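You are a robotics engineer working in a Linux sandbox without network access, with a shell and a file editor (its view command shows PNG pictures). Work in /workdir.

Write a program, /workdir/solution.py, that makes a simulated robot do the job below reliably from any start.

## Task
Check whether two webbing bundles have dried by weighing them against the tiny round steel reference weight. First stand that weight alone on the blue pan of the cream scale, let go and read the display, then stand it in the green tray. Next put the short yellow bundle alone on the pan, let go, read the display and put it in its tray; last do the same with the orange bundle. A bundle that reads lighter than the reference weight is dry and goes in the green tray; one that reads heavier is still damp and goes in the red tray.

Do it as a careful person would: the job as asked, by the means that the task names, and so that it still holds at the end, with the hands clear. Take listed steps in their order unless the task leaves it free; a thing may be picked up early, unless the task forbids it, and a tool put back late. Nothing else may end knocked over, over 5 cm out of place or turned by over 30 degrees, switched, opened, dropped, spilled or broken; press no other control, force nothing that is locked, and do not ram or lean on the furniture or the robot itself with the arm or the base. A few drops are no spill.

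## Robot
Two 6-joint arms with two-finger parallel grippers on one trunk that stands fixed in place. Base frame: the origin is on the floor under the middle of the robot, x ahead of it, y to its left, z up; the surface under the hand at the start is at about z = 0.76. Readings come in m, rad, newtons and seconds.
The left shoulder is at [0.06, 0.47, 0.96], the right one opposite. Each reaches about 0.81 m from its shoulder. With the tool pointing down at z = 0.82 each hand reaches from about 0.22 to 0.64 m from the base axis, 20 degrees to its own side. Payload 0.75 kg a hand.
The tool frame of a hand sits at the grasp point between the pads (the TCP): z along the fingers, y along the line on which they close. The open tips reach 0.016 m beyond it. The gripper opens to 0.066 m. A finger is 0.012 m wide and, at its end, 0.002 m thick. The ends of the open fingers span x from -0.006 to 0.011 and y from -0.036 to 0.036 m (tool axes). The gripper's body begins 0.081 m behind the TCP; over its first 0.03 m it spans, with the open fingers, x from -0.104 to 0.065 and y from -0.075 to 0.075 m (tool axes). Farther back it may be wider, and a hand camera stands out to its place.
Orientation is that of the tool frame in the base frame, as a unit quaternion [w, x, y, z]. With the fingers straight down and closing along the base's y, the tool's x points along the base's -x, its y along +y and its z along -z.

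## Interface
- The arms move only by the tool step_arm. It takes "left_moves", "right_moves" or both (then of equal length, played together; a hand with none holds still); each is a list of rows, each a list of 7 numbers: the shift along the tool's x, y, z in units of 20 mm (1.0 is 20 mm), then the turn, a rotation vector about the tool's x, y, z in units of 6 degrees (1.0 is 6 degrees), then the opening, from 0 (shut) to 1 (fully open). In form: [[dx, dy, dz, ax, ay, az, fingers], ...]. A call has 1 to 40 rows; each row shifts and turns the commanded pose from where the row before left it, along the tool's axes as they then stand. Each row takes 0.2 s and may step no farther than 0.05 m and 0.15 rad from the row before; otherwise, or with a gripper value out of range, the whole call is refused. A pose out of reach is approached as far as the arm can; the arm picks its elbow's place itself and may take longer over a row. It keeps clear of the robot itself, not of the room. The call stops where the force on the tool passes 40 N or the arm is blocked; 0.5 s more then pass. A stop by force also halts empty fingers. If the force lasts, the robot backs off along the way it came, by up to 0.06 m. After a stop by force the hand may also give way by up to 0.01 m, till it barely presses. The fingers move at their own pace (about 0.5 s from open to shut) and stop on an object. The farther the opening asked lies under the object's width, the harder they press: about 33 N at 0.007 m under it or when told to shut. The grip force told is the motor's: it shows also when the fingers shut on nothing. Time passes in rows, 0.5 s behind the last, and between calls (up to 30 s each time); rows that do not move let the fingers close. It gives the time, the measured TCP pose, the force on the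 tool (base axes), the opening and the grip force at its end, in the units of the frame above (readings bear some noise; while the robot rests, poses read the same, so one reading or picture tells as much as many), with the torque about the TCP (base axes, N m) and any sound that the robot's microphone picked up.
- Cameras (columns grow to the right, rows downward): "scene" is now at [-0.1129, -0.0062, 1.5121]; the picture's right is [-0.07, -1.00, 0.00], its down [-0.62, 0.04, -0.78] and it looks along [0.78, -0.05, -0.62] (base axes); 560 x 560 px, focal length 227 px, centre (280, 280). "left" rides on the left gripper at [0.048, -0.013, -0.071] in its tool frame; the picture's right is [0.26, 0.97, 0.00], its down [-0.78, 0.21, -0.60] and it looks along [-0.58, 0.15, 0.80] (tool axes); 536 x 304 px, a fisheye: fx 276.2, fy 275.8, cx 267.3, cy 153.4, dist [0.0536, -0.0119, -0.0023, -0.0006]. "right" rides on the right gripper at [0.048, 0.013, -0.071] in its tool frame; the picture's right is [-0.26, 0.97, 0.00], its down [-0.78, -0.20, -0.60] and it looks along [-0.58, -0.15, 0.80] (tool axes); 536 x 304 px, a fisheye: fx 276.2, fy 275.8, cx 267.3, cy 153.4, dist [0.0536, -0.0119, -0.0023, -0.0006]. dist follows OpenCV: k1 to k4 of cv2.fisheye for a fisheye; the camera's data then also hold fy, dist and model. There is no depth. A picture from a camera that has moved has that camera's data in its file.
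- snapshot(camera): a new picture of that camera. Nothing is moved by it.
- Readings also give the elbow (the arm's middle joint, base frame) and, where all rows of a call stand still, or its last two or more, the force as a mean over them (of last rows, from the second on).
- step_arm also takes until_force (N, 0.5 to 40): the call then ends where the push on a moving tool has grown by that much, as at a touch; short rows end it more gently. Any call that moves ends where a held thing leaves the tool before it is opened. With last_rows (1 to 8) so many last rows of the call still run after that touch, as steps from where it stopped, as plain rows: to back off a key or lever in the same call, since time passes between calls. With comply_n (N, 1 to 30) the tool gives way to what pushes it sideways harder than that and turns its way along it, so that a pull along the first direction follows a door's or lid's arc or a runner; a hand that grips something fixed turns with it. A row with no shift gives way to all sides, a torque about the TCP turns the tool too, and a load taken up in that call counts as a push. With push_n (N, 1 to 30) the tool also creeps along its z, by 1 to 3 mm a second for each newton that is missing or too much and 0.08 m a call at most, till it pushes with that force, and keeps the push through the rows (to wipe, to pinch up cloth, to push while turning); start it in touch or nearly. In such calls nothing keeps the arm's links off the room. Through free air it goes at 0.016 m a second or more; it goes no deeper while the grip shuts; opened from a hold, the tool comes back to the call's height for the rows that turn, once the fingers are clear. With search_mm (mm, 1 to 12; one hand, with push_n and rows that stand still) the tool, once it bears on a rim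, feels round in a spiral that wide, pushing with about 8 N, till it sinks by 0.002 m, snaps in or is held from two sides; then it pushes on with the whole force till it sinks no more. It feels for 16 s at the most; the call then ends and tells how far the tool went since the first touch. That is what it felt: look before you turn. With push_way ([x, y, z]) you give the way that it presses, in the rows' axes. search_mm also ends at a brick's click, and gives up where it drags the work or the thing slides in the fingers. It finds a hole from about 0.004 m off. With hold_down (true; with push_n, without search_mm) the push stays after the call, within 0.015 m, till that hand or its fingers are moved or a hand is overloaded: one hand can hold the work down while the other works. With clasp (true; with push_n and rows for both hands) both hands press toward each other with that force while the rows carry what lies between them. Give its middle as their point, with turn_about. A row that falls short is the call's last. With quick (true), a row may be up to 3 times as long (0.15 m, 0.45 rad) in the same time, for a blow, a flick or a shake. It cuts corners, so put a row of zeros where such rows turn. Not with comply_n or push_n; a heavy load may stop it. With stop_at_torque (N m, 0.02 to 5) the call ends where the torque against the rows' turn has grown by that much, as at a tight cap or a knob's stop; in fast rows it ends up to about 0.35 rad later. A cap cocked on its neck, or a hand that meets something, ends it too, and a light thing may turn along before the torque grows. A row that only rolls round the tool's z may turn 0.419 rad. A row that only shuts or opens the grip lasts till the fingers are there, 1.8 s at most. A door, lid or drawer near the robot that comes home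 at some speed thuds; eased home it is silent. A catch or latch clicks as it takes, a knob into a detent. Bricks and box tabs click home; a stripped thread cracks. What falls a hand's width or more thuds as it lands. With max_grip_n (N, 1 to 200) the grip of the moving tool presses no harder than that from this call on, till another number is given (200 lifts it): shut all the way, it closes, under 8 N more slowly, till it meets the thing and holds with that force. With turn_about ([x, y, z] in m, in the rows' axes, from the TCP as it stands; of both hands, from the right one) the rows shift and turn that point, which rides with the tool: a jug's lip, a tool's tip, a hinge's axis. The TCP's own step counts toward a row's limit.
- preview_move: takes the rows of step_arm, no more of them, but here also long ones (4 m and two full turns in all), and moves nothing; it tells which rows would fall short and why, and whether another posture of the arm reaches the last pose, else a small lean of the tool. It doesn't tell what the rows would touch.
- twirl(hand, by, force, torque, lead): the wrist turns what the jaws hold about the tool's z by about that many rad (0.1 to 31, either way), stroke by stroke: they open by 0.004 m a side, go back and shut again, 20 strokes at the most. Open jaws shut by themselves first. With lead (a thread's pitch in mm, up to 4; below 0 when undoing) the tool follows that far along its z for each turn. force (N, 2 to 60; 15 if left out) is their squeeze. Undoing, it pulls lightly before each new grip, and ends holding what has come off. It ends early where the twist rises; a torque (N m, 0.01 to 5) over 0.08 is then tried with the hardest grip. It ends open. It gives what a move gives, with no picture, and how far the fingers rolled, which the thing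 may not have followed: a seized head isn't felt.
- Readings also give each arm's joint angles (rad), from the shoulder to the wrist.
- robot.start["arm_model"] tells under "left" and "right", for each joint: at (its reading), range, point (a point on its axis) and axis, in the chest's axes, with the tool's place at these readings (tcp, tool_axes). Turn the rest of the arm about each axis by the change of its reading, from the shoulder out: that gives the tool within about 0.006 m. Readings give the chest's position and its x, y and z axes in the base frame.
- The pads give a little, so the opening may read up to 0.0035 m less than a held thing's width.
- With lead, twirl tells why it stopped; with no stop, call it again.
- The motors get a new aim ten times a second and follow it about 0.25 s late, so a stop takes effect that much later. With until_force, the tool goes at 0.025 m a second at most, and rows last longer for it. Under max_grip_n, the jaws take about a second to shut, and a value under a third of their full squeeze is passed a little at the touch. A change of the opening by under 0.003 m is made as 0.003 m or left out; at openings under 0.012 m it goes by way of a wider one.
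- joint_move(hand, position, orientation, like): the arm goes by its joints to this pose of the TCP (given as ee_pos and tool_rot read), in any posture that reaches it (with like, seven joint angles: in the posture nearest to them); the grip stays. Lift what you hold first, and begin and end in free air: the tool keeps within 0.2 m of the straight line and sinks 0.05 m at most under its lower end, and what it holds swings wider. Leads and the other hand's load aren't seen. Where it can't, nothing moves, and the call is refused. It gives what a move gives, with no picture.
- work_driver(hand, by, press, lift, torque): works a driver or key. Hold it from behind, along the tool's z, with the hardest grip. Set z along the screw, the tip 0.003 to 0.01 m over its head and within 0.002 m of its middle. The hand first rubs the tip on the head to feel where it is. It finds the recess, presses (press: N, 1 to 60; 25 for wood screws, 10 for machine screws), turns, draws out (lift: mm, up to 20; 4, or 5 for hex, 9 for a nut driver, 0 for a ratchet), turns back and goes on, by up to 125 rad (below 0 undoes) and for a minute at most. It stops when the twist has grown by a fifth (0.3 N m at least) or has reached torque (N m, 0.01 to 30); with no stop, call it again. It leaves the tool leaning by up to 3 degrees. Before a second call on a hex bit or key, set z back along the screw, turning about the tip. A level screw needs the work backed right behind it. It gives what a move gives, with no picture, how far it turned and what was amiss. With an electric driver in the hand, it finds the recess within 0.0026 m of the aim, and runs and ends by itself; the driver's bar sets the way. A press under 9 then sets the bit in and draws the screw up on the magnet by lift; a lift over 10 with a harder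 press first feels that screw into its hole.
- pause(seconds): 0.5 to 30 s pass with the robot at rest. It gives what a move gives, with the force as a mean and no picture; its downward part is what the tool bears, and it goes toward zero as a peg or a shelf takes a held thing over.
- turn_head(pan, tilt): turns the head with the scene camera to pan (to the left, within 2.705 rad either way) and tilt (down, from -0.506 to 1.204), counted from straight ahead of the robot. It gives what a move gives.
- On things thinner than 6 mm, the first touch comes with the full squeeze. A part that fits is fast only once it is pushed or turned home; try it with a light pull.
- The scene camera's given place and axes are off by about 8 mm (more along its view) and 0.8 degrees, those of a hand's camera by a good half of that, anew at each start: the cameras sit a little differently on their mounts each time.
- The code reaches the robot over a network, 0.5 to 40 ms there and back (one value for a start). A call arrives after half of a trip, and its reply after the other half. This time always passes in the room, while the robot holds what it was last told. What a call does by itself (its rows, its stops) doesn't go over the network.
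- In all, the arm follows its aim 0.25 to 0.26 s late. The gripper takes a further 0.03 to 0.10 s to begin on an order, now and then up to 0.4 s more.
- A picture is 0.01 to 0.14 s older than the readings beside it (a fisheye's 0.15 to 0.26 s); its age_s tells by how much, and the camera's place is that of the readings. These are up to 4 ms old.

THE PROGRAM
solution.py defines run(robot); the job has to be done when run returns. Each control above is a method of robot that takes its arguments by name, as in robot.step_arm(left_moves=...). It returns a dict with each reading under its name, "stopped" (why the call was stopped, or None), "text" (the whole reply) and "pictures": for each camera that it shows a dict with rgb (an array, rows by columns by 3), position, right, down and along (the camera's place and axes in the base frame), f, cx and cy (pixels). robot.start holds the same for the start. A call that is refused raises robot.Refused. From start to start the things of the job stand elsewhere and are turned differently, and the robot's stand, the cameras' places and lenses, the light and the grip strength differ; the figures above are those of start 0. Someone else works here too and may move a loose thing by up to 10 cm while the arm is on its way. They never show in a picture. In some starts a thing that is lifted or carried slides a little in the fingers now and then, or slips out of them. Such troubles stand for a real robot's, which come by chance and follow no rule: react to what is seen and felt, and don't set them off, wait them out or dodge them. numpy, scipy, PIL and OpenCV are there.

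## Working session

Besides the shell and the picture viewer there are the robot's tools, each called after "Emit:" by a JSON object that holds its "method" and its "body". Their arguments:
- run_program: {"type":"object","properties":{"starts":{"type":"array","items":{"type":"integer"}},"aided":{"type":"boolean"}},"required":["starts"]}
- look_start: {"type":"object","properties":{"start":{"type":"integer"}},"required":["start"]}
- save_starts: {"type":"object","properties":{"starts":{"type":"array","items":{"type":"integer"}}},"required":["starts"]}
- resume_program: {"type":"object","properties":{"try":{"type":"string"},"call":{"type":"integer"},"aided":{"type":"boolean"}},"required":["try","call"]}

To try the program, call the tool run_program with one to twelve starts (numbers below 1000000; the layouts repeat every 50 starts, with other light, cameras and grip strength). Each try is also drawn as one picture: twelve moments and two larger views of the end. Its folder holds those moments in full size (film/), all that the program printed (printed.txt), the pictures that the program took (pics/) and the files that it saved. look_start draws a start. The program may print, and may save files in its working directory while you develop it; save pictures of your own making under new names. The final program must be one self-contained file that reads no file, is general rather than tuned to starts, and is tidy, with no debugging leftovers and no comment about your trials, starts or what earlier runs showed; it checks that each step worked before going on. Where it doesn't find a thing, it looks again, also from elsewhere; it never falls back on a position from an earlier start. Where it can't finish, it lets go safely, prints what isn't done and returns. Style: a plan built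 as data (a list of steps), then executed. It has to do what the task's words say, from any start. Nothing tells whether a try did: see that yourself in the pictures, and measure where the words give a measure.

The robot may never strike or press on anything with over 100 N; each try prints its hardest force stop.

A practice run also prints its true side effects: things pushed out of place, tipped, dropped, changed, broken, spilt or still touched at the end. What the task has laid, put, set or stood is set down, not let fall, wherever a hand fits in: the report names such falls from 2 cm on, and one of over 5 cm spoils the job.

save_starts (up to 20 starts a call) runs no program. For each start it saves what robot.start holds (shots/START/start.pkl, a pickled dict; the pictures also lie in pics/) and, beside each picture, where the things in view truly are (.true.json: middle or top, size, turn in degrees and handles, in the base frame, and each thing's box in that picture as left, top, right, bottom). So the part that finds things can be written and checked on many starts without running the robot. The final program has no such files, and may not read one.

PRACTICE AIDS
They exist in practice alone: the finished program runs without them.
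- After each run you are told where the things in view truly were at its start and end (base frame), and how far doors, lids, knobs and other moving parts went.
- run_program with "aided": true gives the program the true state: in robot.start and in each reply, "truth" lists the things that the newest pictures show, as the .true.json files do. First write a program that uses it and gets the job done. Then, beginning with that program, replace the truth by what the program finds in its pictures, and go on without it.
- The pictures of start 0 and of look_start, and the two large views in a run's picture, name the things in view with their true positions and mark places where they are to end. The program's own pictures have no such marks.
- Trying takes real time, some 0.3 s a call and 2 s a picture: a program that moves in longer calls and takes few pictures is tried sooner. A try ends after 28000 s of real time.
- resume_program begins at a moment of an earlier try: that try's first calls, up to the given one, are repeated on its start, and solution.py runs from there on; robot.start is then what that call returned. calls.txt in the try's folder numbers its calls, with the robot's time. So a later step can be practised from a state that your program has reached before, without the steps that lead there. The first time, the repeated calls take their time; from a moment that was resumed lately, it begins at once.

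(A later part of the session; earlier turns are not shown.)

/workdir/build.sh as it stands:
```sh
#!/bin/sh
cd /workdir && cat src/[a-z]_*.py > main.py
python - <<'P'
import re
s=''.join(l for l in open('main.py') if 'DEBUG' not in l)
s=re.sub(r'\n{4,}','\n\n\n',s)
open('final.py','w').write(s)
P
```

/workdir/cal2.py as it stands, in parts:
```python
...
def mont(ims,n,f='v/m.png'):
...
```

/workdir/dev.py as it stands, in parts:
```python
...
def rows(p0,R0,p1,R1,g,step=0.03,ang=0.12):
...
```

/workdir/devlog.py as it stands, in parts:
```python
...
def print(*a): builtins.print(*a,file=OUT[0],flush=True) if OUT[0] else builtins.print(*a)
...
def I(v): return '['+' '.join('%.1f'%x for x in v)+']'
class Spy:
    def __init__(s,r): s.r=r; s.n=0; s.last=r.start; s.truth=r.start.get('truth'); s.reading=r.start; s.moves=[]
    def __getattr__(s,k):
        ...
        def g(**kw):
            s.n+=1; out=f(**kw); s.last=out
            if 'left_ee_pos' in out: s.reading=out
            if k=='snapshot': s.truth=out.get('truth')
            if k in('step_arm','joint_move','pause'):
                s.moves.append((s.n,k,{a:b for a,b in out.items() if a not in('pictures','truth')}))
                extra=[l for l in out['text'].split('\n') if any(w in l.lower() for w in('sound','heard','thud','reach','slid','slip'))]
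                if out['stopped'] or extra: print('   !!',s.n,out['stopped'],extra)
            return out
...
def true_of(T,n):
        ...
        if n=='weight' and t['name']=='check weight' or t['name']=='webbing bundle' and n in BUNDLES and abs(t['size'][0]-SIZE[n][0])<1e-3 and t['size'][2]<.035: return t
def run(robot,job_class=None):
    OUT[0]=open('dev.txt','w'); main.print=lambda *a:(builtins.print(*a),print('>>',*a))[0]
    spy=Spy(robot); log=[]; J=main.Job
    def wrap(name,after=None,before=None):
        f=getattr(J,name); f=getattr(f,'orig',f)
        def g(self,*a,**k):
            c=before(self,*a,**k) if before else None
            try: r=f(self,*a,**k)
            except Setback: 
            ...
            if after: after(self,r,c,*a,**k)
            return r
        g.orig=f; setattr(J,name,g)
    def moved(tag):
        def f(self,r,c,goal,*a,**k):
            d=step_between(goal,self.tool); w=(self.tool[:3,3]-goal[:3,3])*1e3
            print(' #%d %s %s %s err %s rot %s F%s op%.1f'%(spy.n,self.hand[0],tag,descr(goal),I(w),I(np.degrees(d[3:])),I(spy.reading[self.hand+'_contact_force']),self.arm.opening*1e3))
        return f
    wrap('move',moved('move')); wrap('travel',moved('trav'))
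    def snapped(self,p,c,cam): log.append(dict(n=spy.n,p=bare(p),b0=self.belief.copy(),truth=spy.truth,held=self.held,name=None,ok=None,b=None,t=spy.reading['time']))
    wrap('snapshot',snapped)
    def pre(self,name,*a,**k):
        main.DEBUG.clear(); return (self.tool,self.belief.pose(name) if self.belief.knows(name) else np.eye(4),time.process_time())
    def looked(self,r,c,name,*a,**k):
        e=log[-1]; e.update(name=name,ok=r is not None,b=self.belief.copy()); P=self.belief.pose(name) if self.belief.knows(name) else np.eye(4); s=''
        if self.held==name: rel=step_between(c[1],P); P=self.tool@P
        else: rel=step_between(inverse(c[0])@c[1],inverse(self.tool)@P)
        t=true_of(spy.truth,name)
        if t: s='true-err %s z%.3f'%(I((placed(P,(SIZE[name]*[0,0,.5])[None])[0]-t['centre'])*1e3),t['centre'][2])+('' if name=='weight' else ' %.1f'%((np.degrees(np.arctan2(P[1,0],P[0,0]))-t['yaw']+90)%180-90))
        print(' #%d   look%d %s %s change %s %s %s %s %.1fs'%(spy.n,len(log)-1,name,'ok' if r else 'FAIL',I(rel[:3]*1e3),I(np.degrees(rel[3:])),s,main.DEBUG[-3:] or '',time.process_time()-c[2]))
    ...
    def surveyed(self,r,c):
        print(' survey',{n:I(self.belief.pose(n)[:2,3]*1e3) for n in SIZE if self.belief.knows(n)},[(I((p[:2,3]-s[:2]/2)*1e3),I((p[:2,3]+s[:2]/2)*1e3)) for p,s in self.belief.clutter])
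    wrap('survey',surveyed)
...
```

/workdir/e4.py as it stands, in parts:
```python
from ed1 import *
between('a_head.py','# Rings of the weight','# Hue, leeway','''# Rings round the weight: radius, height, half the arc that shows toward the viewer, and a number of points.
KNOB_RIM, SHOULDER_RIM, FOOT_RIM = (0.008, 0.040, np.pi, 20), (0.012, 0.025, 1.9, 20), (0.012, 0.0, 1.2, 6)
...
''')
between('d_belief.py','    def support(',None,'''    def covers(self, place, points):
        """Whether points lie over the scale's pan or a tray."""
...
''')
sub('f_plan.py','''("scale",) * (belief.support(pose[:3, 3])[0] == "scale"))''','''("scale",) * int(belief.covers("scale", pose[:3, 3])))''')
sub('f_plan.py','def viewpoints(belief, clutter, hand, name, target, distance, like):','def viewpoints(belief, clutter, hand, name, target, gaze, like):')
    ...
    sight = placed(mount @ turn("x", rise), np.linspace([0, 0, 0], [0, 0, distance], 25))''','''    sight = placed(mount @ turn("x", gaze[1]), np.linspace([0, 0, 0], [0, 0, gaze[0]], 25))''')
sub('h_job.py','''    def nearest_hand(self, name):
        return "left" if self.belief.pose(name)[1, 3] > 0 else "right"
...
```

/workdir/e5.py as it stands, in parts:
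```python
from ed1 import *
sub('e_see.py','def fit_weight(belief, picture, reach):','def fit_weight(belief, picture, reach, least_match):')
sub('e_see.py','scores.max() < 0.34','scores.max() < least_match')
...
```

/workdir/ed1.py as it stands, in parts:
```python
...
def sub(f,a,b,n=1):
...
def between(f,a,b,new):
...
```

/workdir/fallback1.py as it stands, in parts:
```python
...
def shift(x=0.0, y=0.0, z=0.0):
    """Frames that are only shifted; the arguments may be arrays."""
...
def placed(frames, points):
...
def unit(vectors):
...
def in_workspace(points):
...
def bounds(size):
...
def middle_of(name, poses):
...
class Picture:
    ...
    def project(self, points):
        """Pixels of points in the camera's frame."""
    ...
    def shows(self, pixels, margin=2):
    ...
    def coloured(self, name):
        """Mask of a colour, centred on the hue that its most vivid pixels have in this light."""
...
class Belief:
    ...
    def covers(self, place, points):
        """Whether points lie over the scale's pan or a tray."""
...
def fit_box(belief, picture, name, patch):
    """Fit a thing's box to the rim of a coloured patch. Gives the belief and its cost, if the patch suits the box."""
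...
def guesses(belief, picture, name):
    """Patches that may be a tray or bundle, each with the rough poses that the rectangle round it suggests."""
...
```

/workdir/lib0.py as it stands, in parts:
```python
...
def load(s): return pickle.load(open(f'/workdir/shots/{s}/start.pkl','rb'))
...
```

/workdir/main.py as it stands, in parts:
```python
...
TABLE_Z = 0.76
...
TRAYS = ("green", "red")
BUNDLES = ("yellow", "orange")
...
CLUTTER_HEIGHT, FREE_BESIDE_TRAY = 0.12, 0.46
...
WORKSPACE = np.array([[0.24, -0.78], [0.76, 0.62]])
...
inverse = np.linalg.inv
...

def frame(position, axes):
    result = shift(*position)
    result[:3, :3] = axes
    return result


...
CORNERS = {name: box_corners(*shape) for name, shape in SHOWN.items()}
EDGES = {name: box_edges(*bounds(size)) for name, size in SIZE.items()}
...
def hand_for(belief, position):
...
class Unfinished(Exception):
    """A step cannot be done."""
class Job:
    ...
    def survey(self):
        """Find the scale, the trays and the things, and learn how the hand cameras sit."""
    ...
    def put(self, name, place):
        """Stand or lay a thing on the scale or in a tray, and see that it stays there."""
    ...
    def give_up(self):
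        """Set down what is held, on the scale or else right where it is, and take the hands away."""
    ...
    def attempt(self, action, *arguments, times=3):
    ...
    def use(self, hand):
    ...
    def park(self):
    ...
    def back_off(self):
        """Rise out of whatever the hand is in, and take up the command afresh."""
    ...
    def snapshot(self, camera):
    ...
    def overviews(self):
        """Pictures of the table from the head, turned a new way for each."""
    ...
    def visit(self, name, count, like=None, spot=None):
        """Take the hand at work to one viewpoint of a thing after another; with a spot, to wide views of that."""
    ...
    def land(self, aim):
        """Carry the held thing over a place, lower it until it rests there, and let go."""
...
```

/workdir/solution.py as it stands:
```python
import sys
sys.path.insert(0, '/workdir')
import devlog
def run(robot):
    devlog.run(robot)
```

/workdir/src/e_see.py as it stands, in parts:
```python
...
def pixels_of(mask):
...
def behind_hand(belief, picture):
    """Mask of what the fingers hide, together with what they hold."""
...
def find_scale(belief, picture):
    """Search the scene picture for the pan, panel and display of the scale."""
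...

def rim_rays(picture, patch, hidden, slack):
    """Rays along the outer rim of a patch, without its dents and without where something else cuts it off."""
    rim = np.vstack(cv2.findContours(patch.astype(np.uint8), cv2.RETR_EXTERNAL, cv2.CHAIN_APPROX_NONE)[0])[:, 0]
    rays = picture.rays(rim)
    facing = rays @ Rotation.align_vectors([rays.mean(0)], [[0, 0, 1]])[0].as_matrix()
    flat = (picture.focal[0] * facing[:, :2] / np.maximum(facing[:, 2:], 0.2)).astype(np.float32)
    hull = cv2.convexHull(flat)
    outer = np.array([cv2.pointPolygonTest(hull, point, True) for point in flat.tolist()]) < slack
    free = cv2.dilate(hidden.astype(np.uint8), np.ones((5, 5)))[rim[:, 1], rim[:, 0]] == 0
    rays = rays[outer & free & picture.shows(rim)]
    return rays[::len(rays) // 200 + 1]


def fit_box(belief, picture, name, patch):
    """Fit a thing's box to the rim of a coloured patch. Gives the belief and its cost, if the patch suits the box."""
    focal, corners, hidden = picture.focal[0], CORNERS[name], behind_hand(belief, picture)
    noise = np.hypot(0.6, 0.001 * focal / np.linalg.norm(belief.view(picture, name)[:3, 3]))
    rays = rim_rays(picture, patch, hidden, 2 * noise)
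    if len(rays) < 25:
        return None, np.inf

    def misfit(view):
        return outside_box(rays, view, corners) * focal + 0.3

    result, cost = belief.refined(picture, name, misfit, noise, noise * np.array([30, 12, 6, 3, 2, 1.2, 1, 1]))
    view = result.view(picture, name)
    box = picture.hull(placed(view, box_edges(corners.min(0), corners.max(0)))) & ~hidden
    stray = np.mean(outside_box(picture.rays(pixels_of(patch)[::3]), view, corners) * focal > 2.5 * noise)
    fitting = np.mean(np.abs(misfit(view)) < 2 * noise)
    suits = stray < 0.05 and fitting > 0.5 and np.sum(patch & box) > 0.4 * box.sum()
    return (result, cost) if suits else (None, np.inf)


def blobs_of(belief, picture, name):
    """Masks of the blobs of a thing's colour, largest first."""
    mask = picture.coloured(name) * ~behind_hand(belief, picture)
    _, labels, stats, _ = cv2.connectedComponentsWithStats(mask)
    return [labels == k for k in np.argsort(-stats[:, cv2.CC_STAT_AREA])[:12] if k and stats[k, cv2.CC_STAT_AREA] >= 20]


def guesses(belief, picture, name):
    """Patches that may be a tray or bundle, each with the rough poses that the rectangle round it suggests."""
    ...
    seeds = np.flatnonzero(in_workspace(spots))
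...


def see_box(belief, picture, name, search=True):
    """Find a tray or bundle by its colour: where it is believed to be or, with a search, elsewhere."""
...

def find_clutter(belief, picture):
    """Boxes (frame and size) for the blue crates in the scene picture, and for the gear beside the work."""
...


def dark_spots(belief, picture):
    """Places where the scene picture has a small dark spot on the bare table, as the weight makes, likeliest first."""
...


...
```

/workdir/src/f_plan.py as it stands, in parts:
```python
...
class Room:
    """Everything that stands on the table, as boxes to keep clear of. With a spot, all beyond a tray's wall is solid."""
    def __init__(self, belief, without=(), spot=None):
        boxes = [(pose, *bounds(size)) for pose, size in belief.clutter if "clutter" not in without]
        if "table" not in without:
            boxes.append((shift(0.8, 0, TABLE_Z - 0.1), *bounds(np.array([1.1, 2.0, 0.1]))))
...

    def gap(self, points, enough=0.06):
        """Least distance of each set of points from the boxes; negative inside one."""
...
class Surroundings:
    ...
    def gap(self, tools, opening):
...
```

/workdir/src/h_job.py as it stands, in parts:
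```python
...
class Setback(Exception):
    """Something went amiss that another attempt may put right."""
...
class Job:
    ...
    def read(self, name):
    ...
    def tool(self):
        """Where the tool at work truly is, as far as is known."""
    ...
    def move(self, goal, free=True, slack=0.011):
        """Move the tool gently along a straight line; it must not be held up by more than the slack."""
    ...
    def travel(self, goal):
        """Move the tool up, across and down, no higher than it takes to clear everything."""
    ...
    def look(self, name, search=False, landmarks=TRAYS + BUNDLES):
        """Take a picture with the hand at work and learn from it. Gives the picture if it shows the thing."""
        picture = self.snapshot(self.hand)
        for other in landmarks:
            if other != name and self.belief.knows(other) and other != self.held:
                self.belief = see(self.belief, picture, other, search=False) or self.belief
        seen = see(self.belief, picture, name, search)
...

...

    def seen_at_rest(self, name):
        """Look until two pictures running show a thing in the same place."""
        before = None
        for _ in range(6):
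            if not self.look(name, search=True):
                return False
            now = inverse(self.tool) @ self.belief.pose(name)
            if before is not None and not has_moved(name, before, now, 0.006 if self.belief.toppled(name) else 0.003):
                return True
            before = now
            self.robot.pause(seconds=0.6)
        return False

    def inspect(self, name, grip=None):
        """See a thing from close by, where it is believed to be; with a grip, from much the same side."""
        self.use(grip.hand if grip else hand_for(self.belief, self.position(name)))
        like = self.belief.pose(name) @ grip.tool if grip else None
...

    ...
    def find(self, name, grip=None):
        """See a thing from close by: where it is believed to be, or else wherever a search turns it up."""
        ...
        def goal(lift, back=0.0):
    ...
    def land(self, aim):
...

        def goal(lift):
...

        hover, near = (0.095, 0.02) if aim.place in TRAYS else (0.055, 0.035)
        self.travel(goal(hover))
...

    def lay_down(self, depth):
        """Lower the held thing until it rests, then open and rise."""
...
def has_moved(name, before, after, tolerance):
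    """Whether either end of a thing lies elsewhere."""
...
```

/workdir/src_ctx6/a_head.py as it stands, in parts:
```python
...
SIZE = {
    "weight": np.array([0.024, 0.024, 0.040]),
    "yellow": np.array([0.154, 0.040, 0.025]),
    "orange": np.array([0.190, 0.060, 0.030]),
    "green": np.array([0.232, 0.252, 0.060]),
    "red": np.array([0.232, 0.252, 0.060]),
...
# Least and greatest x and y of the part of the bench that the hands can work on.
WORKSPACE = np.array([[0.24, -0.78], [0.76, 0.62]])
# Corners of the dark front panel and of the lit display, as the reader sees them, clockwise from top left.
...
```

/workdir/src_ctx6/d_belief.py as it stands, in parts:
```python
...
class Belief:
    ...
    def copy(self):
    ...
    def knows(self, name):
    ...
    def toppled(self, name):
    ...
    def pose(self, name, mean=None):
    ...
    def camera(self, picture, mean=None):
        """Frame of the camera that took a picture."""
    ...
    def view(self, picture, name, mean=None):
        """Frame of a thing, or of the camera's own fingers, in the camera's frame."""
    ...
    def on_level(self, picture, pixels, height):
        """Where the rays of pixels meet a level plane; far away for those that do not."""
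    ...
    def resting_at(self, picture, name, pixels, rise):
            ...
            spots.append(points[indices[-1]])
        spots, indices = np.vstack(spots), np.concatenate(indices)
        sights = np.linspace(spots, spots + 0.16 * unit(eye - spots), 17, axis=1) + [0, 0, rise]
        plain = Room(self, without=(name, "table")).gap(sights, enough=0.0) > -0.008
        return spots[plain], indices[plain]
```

```bash
cd /workdir && python - <<'E'
from ed1 import *
sub('d_belief.py','''        spots, indices = np.vstack(spots), np.concatenate(indices)
        sights = np.linspace(spots, spots + 0.16 * unit(eye - spots), 17, axis=1) + [0, 0, rise]
        plain = Room(self, without=(name, "table")).gap(sights, enough=0.0) > -0.008
        return spots[plain], indices[plain]
''','''        spots, indices = np.vstack(spots), np.concatenate(indices)
        plain = self.leeway(picture, spots + [0, 0, rise], (name,), 0.0) > -0.008
        return spots[plain], indices[plain]

    def leeway(self, picture, points, without, short):
        """How far the lines of sight to points pass from other things, up to a little short of the points."""
        back = unit(self.camera(picture)[:3, 3] - points)
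        sights = np.linspace(points + short * back, points + 0.16 * back, 17, axis=1)
        return Room(self, without + ("table",)).gap(sights, enough=0.02)
''')
between('e_see.py','def rim_rays','def fit_box','''def rim_rays(belief, picture, name, patch, hidden, slack):
    """Rays along the outer rim of a thing's patch, without its dents and without where something else cuts it off."""
    rim = np.vstack(cv2.findContours(patch.astype(np.uint8), cv2.RETR_EXTERNAL, cv2.CHAIN_APPROX_NONE)[0])[:, 0]
    rays = picture.rays(rim)
    facing = rays @ Rotation.align_vectors([rays.mean(0)], [[0, 0, 1]])[0].as_matrix()
    flat = (picture.focal[0] * facing[:, :2] / np.maximum(facing[:, 2:], 0.2)).astype(np.float32)
    hull = cv2.convexHull(flat)
    outer = np.array([cv2.pointPolygonTest(hull, point, True) for point in flat.tolist()]) < slack
    free = cv2.dilate(hidden.astype(np.uint8), np.ones((5, 5)))[rim[:, 1], rim[:, 0]] == 0
    tops = belief.on_level(picture, rim, placed(belief.pose(name), CORNERS[name])[:, 2].max())
    rays = rays[outer & free & picture.shows(rim) & (belief.leeway(picture, tops, (name, "clutter"), 0.035) > 0.012)]
    return rays[::len(rays) // 200 + 1]


''')
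sub('e_see.py','rays = rim_rays(picture, patch, hidden, 2 * noise)','rays = rim_rays(belief, picture, name, patch, hidden, 2 * noise)')
between('e_see.py','def find_clutter','def dark_spots','''def crate_mask(belief, picture):
    scale = picture.hull(placed(belief.view(picture, "scale"), EDGES["scale"]), 5)
    return (cv2.dilate(picture.coloured("blue"), np.ones((5, 5))) > 0) & ~scale & ~behind_hand(belief, picture)


def find_clutter(belief, picture):
    """Least and greatest x and y of the gear beside the work, and of the blue crates in the scene picture."""
    crates = crate_mask(belief, picture)
    count, labels = cv2.connectedComponents(cv2.dilate(crates.astype(np.uint8), np.ones((7, 7))))
    edge = min(belief.pose(name)[1, 3] for name in TRAYS) - FREE_BESIDE_TRAY
    areas = [[(WORKSPACE[0, 0], edge - 0.4), (WORKSPACE[1, 0], edge)]]
    for k in range(1, count):
        spots = belief.on_level(picture, pixels_of(crates & (labels == k)), TABLE_Z)
        spots = spots[in_workspace(spots), :2]
        if len(spots) > 300:
            areas.append(np.percentile(spots, [0.5, 99.5], axis=0))
    return np.array(areas)


def see_crates(belief, picture):
    """Bring the crates' fronts forward to where a hand camera, from before them, shows their foot."""
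    spots = belief.on_level(picture, pixels_of(crate_mask(belief, picture)), TABLE_Z)[:, :2]
    result = belief.copy()
    for low, high in result.clutter[1:]:
        near = np.all((spots > low - [0.025, 0]) & (spots < high), axis=1)
        if near.sum() > 2000 and belief.camera(picture)[0, 3] < low[0] - 0.04:
            low[0] = min(low[0], np.percentile(spots[near, 0], 1))
    return result


''')
sub('f_plan.py','''        boxes = [(pose, *bounds(size)) for pose, size in belief.clutter if "clutter" not in without]
''','''        boxes = [(shift(z=TABLE_Z), np.r_[low, 0], np.r_[high, CLUTTER_HEIGHT])
                 for low, high in belief.clutter if "clutter" not in without]
''')
between('h_job.py','    def seen_at_rest','    def inspect','''    def seen_at_rest(self, name):
        """Look until two pictures running show a thing in the same place."""
        picture = self.look(name, search=True)
        if picture:
            self.belief = see_crates(self.belief, picture)
        for _ in range(5 if picture else 0):
            before = inverse(self.tool) @ self.belief.pose(name)
            self.robot.pause(seconds=0.6)
            if not self.look(name, search=True, landmarks=()):
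                break
            now = inverse(self.tool) @ self.belief.pose(name)
            if not has_moved(name, before, now, 0.006 if self.belief.toppled(name) else 0.003):
                return True
        return False

''')
s=open('devlog.py').read()
s=s.replace("[(I((p[:2,3]-s[:2]/2)*1e3),I((p[:2,3]+s[:2]/2)*1e3)) for p,s in self.belief.clutter]","[(I(a*1e3),I(b*1e3)) for a,b in self.belief.clutter]")
open('devlog.py','w').write(s)
s=open('cal2.py').read()
s+='''
def newclutter(b):
    b=b.copy()
    if len(b.clutter) and isinstance(b.clutter[0],tuple): b.clutter=np.array([[p[:2,3]-s[:2]/2,p[:2,3]+s[:2]/2] for p,s in b.clutter])
    return b
def loadlog(run):
    import glob
    L=pickle.load(open(sorted(glob.glob(f'runs/*{run}'))[-1]+'/log.pkl','rb'))
    for e in L:
        e['b0']=newclutter(e['b0']); e['b']=e['b'] and newclutter(e['b'])
    return L
'''
open('cal2.py','w').write(s)
E
./build.sh && python t_replay.py | cut -c1-220 | grep -v "^\['" ; cat > t_c3.py <<'E'
from cal2 import *
import glob,sys
from devlog import true_of,I
for run in sorted(sum([glob.glob(f'runs/{a}*') for a in sys.argv[1:]],[])):
    try: L=loadlog(run[5:])
    except Exception as x: continue
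    p=L[0]['p']; b=L[0]['b0'].copy(); b=find_scale(b,p)
    for n in TRAYS+BUNDLES: b=see_box(b,p,n) or b
    T=L[0]['truth']; out=''
    for n,tn in (('scale','counting scale pan'),('green','green pass tray'),('red','red reject tray')):
        out+=n[0]+I((b.pose(n)[:2,3]-find(T,tn)['top'][:2]+[.055*(n=='scale'),0])*1e3)
    for n in BUNDLES:
        t=true_of(T,n); out+=n[0]+(I((b.pose(n)[:2,3]-t['centre'][:2])*1e3) if b.knows(n) and t else '-')
    c=find_clutter(b,p); out+=' crate %.0f'%(c[1,0,0]*1e3)
    for e in L:
        if e['name'] in('weight','yellow') and e['ok'] and not e['held']:
            bb=e['b'].copy(); bb.clutter=c.copy(); bb.clutter[1,0,0]=.58; r=see_crates(bb,e['p']).clutter[1,0,0]; t=true_of(e['truth'],e['name'])
            if r<.58 and t: out+=' %.0f'%((r-middle_of(e['name'],bb.pose(e['name']))[0]+t['centre'][0])*1e3)
    print(run[5:],out[:220])
E
python t_c3.py 011 012 014
```

```text
head {'scale': '[542.8 50.2]', 'red': '[535.8 338.5]', 'orange': '[368.0 338.8]'} [0.0 0.0 0.0 0.0 0.0 0.0]
008 {'scale': '[536.5 50.0]', 'red': '[527.6 337.6]', 'orange': '[360.6 338.0]'} [9.1 4.2 -3.0 41.1 -13.6 13.8]
('128_left', True, False, '[0.182 0.388 0.956] h-14 t-10 r-2') {'scale': '[536.6 49.7]', 'red': '[527.4 336.9]', 'orange': '[360.4 337.3]'} [6.0 3.3 -2.1 47.8 -9.9 3.2]
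('140_left', True, False, '[0.24  0.171 0.931] h-44 t10 r-3') {'scale': '[538.3 49.2]', 'red': '[529.4 336.4]', 'orange': '[362.3 336.8]'} [-0.7 -10.8 2.4 51.3 -1.4 -19.4]
('150_left', True, False, '[0.355 0.147 1.038] h-49 t13 r-4') {'scale': '[538.2 49.2]', 'red': '[529.4 336.5]', 'orange': '[362.3 336.9]'} [-2.6 -9.8 5.8 54.4 6.4 -6.2]
('249_left', False, False, '[0.525 0.12  0.951] h-89 t33 r1') {'scale': '[538.2 49.2]', 'red': '[529.4 336.5]', 'orange': '[362.3 336.9]'} [-2.6 -9.8 5.8 54.4 6.4 -6.2]
('251_left', False, False, '[0.526 0.12  0.952] h-89 t33 r1') {'scale': '[538.2 49.2]', 'red': '[529.4 336.5]', 'orange': '[362.3 336.9]'} [-2.6 -9.8 5.8 54.4 6.4 -6.2]
('326_left', True, False, '[0.343 0.25  0.908] h75 t7 r0') {'scale': '[538.2 49.2]', 'red': '[529.4 336.5]', 'orange': '[362.3 336.9]'} [5.0 -6.0 -5.1 49.1 -4.8 1.2]
('328_left', True, False, '[0.343 0.25  0.908] h75 t7 r0') {'scale': '[538.3 49.2]', 'red': '[529.4 336.4]', 'orange': '[362.3 336.9]'} [10.6 -3.0 -6.2 47.5 -3.5 7.0]
('331_left', True, False, '[0.35  0.299 0.869] h89 t16 r-3') {'scale': '[538.0 49.3]', 'red': '[529.1 336.5]', 'orange': '[362.0 336.9]'} [8.5 -2.6 -13.8 45.7 1.1 0.5]
('333_left', True, False, '[0.351 0.324 0.835] h88 t16 r-2') {'scale': '[538.0 49.4]', 'red': '[529.0 336.6]', 'orange': '[361.9 337.0]'} [6.6 -2.3 -15.0 45.3 1.8 -0.4]
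('335_left', True, False, '[0.348 0.322 0.818] h88 t17 r-2') {'scale': '[537.9 49.6]', 'red': '[528.9 336.9]', 'orange': '[361.8 337.3]'} [3.8 -2.1 -16.9 43.7 5.8 -0.7]
('340_left', True, False, '[0.347 0.321 0.817] h88 t17 r-2') {'scale': '[537.9 49.6]', 'red': '[528.9 337.0]', 'orange': '[361.8 337.3]'} [1.9 -1.9 -16.9 44.0 6.4 0.2]
('342_left', True, False, '[0.562 0.124 0.947] h-0 t16 r-7') {'scale': '[536.9 50.1]', 'red': '[527.4 337.3]', 'orange': '[360.4 337.5]'} [-34.4 1.9 -28.3 6.2 -25.3 13.5]
('358_left', True, False, '[0.565 0.127 0.933] h1 t16 r-5') {'scale': '[536.8 50.1]', 'red': '[527.4 337.3]', 'orange': '[360.4 337.5]'} [-34.7 1.6 -28.5 6.9 -25.1 13.5]
('361_left', False, True, '[0.357 0.106 0.939] h-45 t11 r-3') {'scale': '[535.2 50.0]', 'red': '[526.1 338.8]', 'orange': '[358.8 338.2]'} [-0.9 -14.9 0.3 45.8 9.2 -11.8]
('363_left', True, True, '[0.357 0.106 0.938] h-45 t11 r-3') {'scale': '[534.8 51.7]', 'red': '[526.3 340.9]', 'orange': '[358.6 340.0]'} [6.6 -6.2 -17.8 35.9 34.3 -4.9]
('365_left', True, False, '[0.477 0.13  1.012] h-15 t11 r-3') {'scale': '[534.7 51.4]', 'red': '[526.3 341.0]', 'orange': '[358.6 339.9]'} [3.9 -7.7 -10.7 32.5 17.0 11.5]
('367_left', True, False, '[0.477 0.13  1.012] h-15 t11 r-3') {'scale': '[534.7 51.4]', 'red': '[526.3 341.0]', 'orange': '[358.6 339.9]'} [3.2 -7.5 -9.9 34.0 15.4 9.5]
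('369_left', True, False, '[0.478 0.13  1.012] h-15 t11 r-3') {'scale': '[534.7 51.3]', 'red': '[526.4 341.0]', 'orange': '[358.6 339.9]'} [2.8 -7.4 -9.5 34.6 14.6 8.6]
('372_left', True, False, '[0.547 0.138 0.972] h-2 t19 r-5') {'scale': '[534.6 51.3]', 'red': '[526.3 341.0]', 'orange': '[358.5 339.8]'} [2.2 -7.0 -9.9 33.6 12.6 5.8]
('374_left', True, False, '[0.577 0.129 0.941] h-1 t19 r-4') {'scale': '[534.6 51.3]', 'red': '[526.3 340.9]', 'orange': '[358.5 339.8]'} [2.3 -6.8 -10.0 33.2 12.2 5.3]
('376_left', True, False, '[0.574 0.128 0.92 ] h-1 t19 r-4') {'scale': '[534.6 51.3]', 'red': '[526.3 340.9]', 'orange': '[358.5 339.8]'} [2.5 -7.2 -10.0 32.7 12.4 4.1]
('381_left', True, False, '[0.572 0.128 0.918] h-1 t19 r-3') {'scale': '[534.6 51.3]', 'red': '[526.3 340.9]', 'orange': '[358.5 339.8]'} [2.6 -7.2 -9.9 32.2 12.5 3.6]
('384_left', False, False, '[0.533 0.375 0.884] h-88 t24 r0') {'scale': '[534.6 51.3]', 'red': '[526.3 340.9]', 'orange': '[358.5 339.8]'} [2.6 -7.2 -9.9 32.2 12.5 3.6]
011_start14 s[21.1 -1.9]g[23.3 -1.5]r[22.5 -3.7]y[23.0 -4.0]o[23.6 -3.5] crate 572 554 553 553 552 558 558 558 558 558 558 558 557 556 559 559 558 558 558 558 558 558 558 574 574 576 575 575 571 570
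011_start20 s[-0.5 11.5]g[-0.4 11.5]r[1.8 13.1]y[1.1 12.4]o[0.3 10.6] crate 552 562 561 561 560 560 565 565 564 564 565 561 561
011_start27 s[3.3 10.6]g[4.9 9.3]r[5.4 11.1]y[8.3 7.3]o[3.0 8.5] crate 557 568 559 559 559 559 559 566 567
011_start9 s[8.6 6.8]g[8.1 7.5]r[14.0 7.1]y[7.3 7.4]o[10.0 6.7] crate 551 562 564 565 560 560 560 560 560 562 562 562 562 562 562 562
012_start12 s[3.7 13.1]g[6.5 12.1]r[4.9 13.4]y-o[5.6 10.6] crate 559 554 554 554 556 553 553 553 560 559 560 558 558 557 556 556 555 555
012_start14 s[19.6 -2.6]g[22.3 -1.9]r[20.3 -5.5]y[21.4 -3.0]o[22.6 -5.2] crate 570 555 554 553 552
012_start27 s[3.3 10.6]g[4.9 9.3]r[5.4 11.1]y[8.3 7.3]o[3.0 8.5] crate 557 557 567 567 563
012_start28 s[2.9 13.1]g[10.2 10.3]r[6.2 13.7]y[-235.2 751.5]o[3.4 11.0] crate 561 555 555 557 557 557 556 557 560 560 556 555 558 558 558 557 554 553
012_start30 s[-10.0 6.1]g[-6.3 4.7]r[-8.8 6.4]y[-1.6 2.4]o[-10.7 2.8] crate 546 562 559 561 561 562 562 562 561 560
012_start33 s[-7.2 9.5]g[-10.2 9.1]r[-1.4 10.8]y[-11.9 11.9]o[-1.9 11.3] crate 532 556 556 556 556 553 554 555 568 555 555 554 555 555 554 555 555 554 554 554 553 554 554 553 554 553 553 553 553 553 554 554 552 551
012_start41 s[-7.0 4.3]g[-1.8 3.1]r[-6.9 4.4]y-o[-7.1 2.0] crate 551 558 556 557 558 557 557 556 556 556 556 556 555 555 556 556 556 555 557 557
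012_start5 s[5.9 -4.7]g[9.7 -4.8]r[6.0 -6.5]y[13.0 -7.1]o[6.0 -2.9] crate 562 554 556 555 552 552 553 553 554 553 553 554 554 555 554 554
014_start1006 s[11.1 7.5]g[15.8 7.3]r[12.9 8.6]y[16.8 8.6]o[12.0 6.5] crate 568 555 553 552 552 551 553 551 551 552 552 551 550 550 548 552 553 552 552 553 557 557
014_start1010 s[13.6 7.4]g[17.0 8.0]r[9.8 7.5]y[-236.1 423.9]o[11.8 5.0] crate 572 555 557 556 553 552 553 555 558 564 564 564 553 553 554 554 555 556 556 558 558
```

```bash
cd /workdir && cat > t_y.py <<'E'
from cal2 import *
from devlog import true_of,I
ims=[]
for run in ['012_start12','012_start28','012_start41','014_start1010']:
    L=loadlog(run); p=L[0]['p']; b=L[0]['b0'].copy(); b=find_scale(b,p)
    for n in TRAYS: b=see_box(b,p,n) or b
    t=true_of(L[0]['truth'],'yellow'); print(run,t['centre'],t['yaw'])
    for patch,g in guesses(b,p,'yellow'):
        r,c=fit_box(g,p,'yellow',patch); print('  ',patch.sum(),g.pose('yellow')[:3,3],len(rim_rays(g,p,'yellow',patch,patch&False,1.3)),c,r and r.pose('yellow')[:3,3])
    c=p.project(placed(inverse(b.camera(p)),np.array([t['centre']])))[0].astype(int); z=5
    im=p.rgb.copy(); im[p.coloured('yellow')>0]=(255,0,255)
    ims.append(cv2.resize(im[c[1]-25:c[1]+25,c[0]-30:c[0]+30],None,fx=z,fy=z,interpolation=cv2.INTER_NEAREST))
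mont(ims,4)
E
python t_y.py
```

```text
012_start12 [0.463, -0.541, 0.772] 121.0
   112 [0.242 0.394 0.76 ] 37 inf None
   112 [0.242 0.394 0.76 ] 37 inf None
   92 [ 0.504 -0.58   0.76 ] 28 inf None
   92 [ 0.504 -0.58   0.76 ] 28 inf None
012_start28 [0.475, -0.505, 0.772] 170.0
   161 [0.387 0.495 0.76 ] 48 inf None
   161 [0.387 0.495 0.76 ] 48 inf None
   248 [0.245 0.237 0.76 ] 60 inf None
   248 [0.245 0.237 0.76 ] 60 12.684530088955567 [0.239 0.248 0.76 ]
   660 [0.238 0.299 0.76 ] 117 inf None
   660 [0.238 0.299 0.76 ] 117 inf None
012_start41 [0.441, -0.447, 0.772] -33.0
   147 [ 0.401 -0.422  0.76 ] 40 inf None
   147 [ 0.401 -0.422  0.76 ] 40 inf None
014_start1010 [0.493, -0.5, 0.772] 93.0
   873 [0.253 0.16  0.76 ] 150 inf None
   873 [0.253 0.16  0.76 ] 150 inf None
   431 [ 0.253 -0.076  0.76 ] 88 inf None
   431 [ 0.253 -0.076  0.76 ] 88 9.402270059264568 [ 0.257 -0.076  0.76 ]
   348 [0.25  0.406 0.76 ] 72 inf None
   348 [0.25  0.406 0.76 ] 72 18.9755383355497 [0.251 0.406 0.76 ]
```

View /workdir/v/m.png

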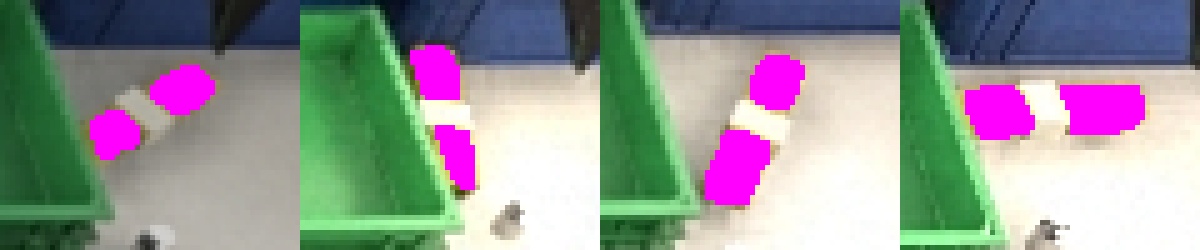

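```bash
cd /workdir && python - <<'E'
from ed1 import *
between('e_see.py','def blobs_of','def guesses','''def blobs_of(belief, picture, name):
    """Masks of the blobs of a thing's colour, the largest and most vivid first."""
    _, labels, stats, _ = cv2.connectedComponentsWithStats(picture.coloured(name) * ~behind_hand(belief, picture))
    merit = np.bincount(labels.ravel(), np.ptp(picture.smooth, axis=2).ravel() ** 4)
    return [labels == k for k in np.argsort(-merit)[:12] if k and stats[k, cv2.CC_STAT_AREA] >= 20]


''')
sub('a_head.py','WORKSPACE = np.array([[0.24, -0.78]','WORKSPACE = np.array([[0.265, -0.78]')
sub('h_job.py','''        for other in landmarks:
            if other != name and self.belief.knows(other) and other != self.held:
''','''        for other in () if self.belief.covers("scale", self.tool[:3, 3]) else landmarks:
            if other != name and self.belief.knows(other) and other != self.held:
''')
between('h_job.py','        hover, near = (0.095','    def lay_down','''        *hovers, near = (0.165, 0.095, 0.02) if aim.place in TRAYS else (0.055, 0.035)
        for lift in hovers:
            self.travel(goal(lift))
            self.look(name, landmarks=TRAYS)
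        before = self.belief.pose(name)
        self.move(goal(near))
        if name in BUNDLES and (not self.look(name, landmarks=()) or has_moved(name, before, self.belief.pose(name), 0.015)):
            raise Setback(f"{name} has shifted in the fingers on its way down")
        self.lay_down(near + 0.035)

''')
s=open('devlog.py').read()
s=s.replace('''            s.n+=1; out=f(**kw); s.last=out
''','''            cut=None
            if k=='step_arm' and s.drop is not None:
                (key,rows),=kw.items(); cut=max(1,int(s.drop*(len(rows)-4))); s.drop=None
                w=s.reading[key[:-6]+'_opening']/.066; rows=[list(r) for r in rows[:cut+4]]
                for r in rows[cut-1:cut+2]: r[6]=min(1,w+.15)
                kw={key:rows}
            s.n+=1; out=f(**kw)
            if cut:
                s.n+=1; out=f(**{key:[[0]*7]*4}); out['stopped']='DROP at row %d'%cut
            s.last=out
''').replace("s.moves=[]","s.moves=[]; s.drop=None")
s=s.replace("    wrap('move',moved('move')); wrap('travel',moved('trav'))\n","""    def arm_drop(self,*a,**k):
        if self.held and spy.landing:
            key=(self.held,self.homes.get(self.held)=='scale'); spy.landing=False
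            if key in drops: spy.drop=drops.pop(key); print('DROP',key,spy.drop)
    wrap('move',moved('move')); wrap('travel',moved('trav'),arm_drop)
    wrap('land',None,lambda self,*a:setattr(spy,'landing',True)); spy.landing=False
    def dropped(self,r,c,*a):
        if self.held is None and spy.moves[-1][2].get('stopped') or 'DROP' in str(spy.moves[-3:]):
            pass
""").replace("def run(robot,job_class=None):","def run(robot,job_class=None,drops=()):")
s=s.replace("""    def dropped(self,r,c,*a):
        if self.held is None and spy.moves[-1][2].get('stopped') or 'DROP' in str(spy.moves[-3:]):
            pass
""","")
s=s.replace("""if t: s='true-err %s z%.3f'%(I((placed(P,(SIZE[name]*[0,0,.5])[None])[0]-t['centre'])*1e3),t['centre'][2])""","""if t: s='true-err %s z%.3f%s'%(I((placed(P,(SIZE[name]*[0,0,.5])[None])[0]-t['centre'])*1e3),t['centre'][2],' TILT%d/%d'%(t['tilt'],np.degrees(np.arccos(min(1,P[2,2])))) if t['tilt']>5 else '')""")
open('devlog.py','w').write(s)
E
./build.sh && python t_y.py | head -20; python t_c3.py 011 012 014 | cut -c1-110
```

```text
012_start12 [0.463, -0.541, 0.772] 121.0
   167 [ 0.482 -0.543  0.76 ] 37 inf None
   167 [ 0.482 -0.543  0.76 ] 37 4.1325259452587515 [ 0.473 -0.532  0.76 ]
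   167 [ 0.482 -0.543  0.76 ] 37 inf None
   167 [ 0.482 -0.543  0.76 ] 37 4.1325259452587515 [ 0.473 -0.532  0.76 ]
012_start28 [0.475, -0.505, 0.772] 170.0
   161 [ 0.492 -0.508  0.76 ] 41 inf None
   161 [ 0.492 -0.508  0.76 ] 41 7.107202330371505 [ 0.488 -0.497  0.76 ]
   161 [ 0.492 -0.508  0.76 ] 41 inf None
   161 [ 0.492 -0.508  0.76 ] 41 7.107202330371505 [ 0.488 -0.497  0.76 ]
012_start41 [0.441, -0.447, 0.772] -33.0
   243 [ 0.442 -0.448  0.76 ] 58 inf None
   243 [ 0.442 -0.448  0.76 ] 58 2.7870197538937074 [ 0.442 -0.447  0.76 ]
   243 [ 0.442 -0.448  0.76 ] 58 inf None
   243 [ 0.442 -0.448  0.76 ] 58 2.7870197538937074 [ 0.442 -0.447  0.76 ]
014_start1010 [0.493, -0.5, 0.772] 93.0
   271 [ 0.511 -0.507  0.76 ] 57 inf None
   271 [ 0.511 -0.507  0.76 ] 57 3.247564796787568 [ 0.512 -0.494  0.76 ]
   271 [ 0.511 -0.507  0.76 ] 57 inf None
   271 [ 0.511 -0.507  0.76 ] 57 3.247564796787568 [ 0.512 -0.494  0.76 ]
011_start14 s[21.1 -1.9]g[23.3 -1.5]r[22.5 -3.7]y[23.0 -4.0]o[23.6 -3.5] crate 572 554 553 553 552 558 558 558
011_start20 s[-0.5 11.5]g[-0.4 11.5]r[1.8 13.1]y[1.1 12.4]o[0.3 10.6] crate 552 562 561 561 560 560 565 565 56
011_start27 s[3.3 10.6]g[4.9 9.3]r[5.4 11.1]y[8.3 7.3]o[3.0 8.5] crate 557 568 559 559 559 559 559 566 567
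011_start9 s[8.6 6.8]g[8.1 7.5]r[14.0 7.1]y[7.3 7.4]o[10.0 6.7] crate 551 562 564 565 560 560 560 560 560 562 
012_start12 s[3.8 12.0]g[6.9 10.7]r[4.7 12.2]y[9.5 9.5]o[5.4 9.5] crate 559 554 554 554 556 553 553 553 560 55
012_start14 s[19.6 -2.6]g[22.3 -1.9]r[20.3 -5.5]y[21.4 -3.0]o[22.6 -5.2] crate 570 555 554 553 552
012_start27 s[3.3 10.6]g[4.9 9.3]r[5.4 11.1]y[8.3 7.3]o[3.0 8.5] crate 557 557 567 567 563
012_start28 s[2.6 13.1]g[9.8 10.1]r[5.8 13.8]y[14.1 6.8]o[3.0 11.1] crate 561 555 555 557 557 557 556 557 560 
012_start30 s[-10.0 6.1]g[-6.3 4.7]r[-8.8 6.4]y[-1.6 2.4]o[-10.7 2.8] crate 546 562 559 561 561 562 562 562 56
012_start33 s[-7.2 9.5]g[-10.2 9.1]r[-1.4 10.8]y[-11.9 11.9]o[-1.9 11.3] crate 532 556 556 556 556 553 554 555
012_start41 s[-6.9 4.1]g[-1.6 2.8]r[-6.9 4.0]y[1.6 -0.7]o[-7.1 1.7] crate 552 558 556 557 558 557 557 556 556 
012_start5 s[5.9 -4.7]g[9.7 -4.8]r[6.0 -6.5]y[13.0 -7.1]o[6.0 -2.9] crate 562 554 556 555 552 552 553 553 554 
014_start1006 s[11.1 7.5]g[15.8 7.3]r[12.9 8.6]y[16.8 8.6]o[12.0 6.5] crate 568 555 553 552 552 551 553 551 55
014_start1010 s[13.7 6.7]g[17.1 7.2]r[9.9 6.7]y[18.8 6.1]o[11.9 4.3] crate 572 555 557 556 553 552 553 555 558
```

```bash
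cd /workdir && cat > x_drop.py <<'E'
# drop things mid-carry again and again; log how they come to lie, with pictures
import sys
sys.path.insert(0, '/workdir')
import devlog, builtins
from devlog import I,true_of
from main import *
def experiment(names,times=3):
  def go(spy):
    rng=np.random.default_rng(int(abs(spy.start['left_ee_pos'][0]*1e4+spy.start['pictures']['scene']['position'][0]*1e5)))
    job=Job(spy); job.survey()
    for name in names:
      try:
        for place in ('scale','red' if name=='orange' else 'green'):
            for k in range(times):
                job.attempt(job.take,name,place,times=5)
                spy.force_drop=f=rng.uniform(.05,.85)
                try: job.land(job.grip.aim)
                except Setback as e: job.back_off()
                spy.pause(seconds=1.5); job.snapshot(job.hand); t=true_of(spy.truth,name)
                if not t:
                    next(job.overviews()); t=true_of(spy.truth,name)
                msg='DROPPED %s to %s at %.2f: %s'%(name,place,f,t and (t['centre'],t['yaw'],t['tilt'],t['foot_top_z'])); builtins.print(msg); devlog.print(msg)
                if t and (t['tilt']>5 or name=='weight'):
                    spot=np.array(t['centre']); job.use(hand_for(job.belief,spot)); keep=job.belief.copy()
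                    for _ in job.visit(name,4,spot=spot):
                        job.look(name,search=True)
                    if name!='weight' and STOP_AT_TILT: raise Unfinished('tilted')
            job.put(name,place)
      except Unfinished as e:
        builtins.print('unfinished',e); devlog.print('unfinished',e); job.give_up()
    job.park()
  return go
STOP_AT_TILT=True
def run(robot):
    devlog.run(robot,experiment(BUNDLES))
E
python - <<'E'
s=open('devlog.py').read()
s=s.replace("            if key in drops:","            if spy.force_drop is not None: spy.drop,spy.force_drop=spy.force_drop,None\n            if key in drops:").replace("s.drop=None\n    def __getattr__","s.drop=s.force_drop=None\n    def __getattr__")
open('devlog.py','w').write(s)
E
grep -n "force_drop" devlog.py; cp x_drop.py solution.py
```

```text
14:    def __init__(s,r): s.r=r; s.n=0; s.last=r.start; s.truth=r.start.get('truth'); s.reading=r.start; s.moves=[]; s.drop=s.force_drop=None
62:            if spy.force_drop is not None: spy.drop,spy.force_drop=spy.force_drop,None
```

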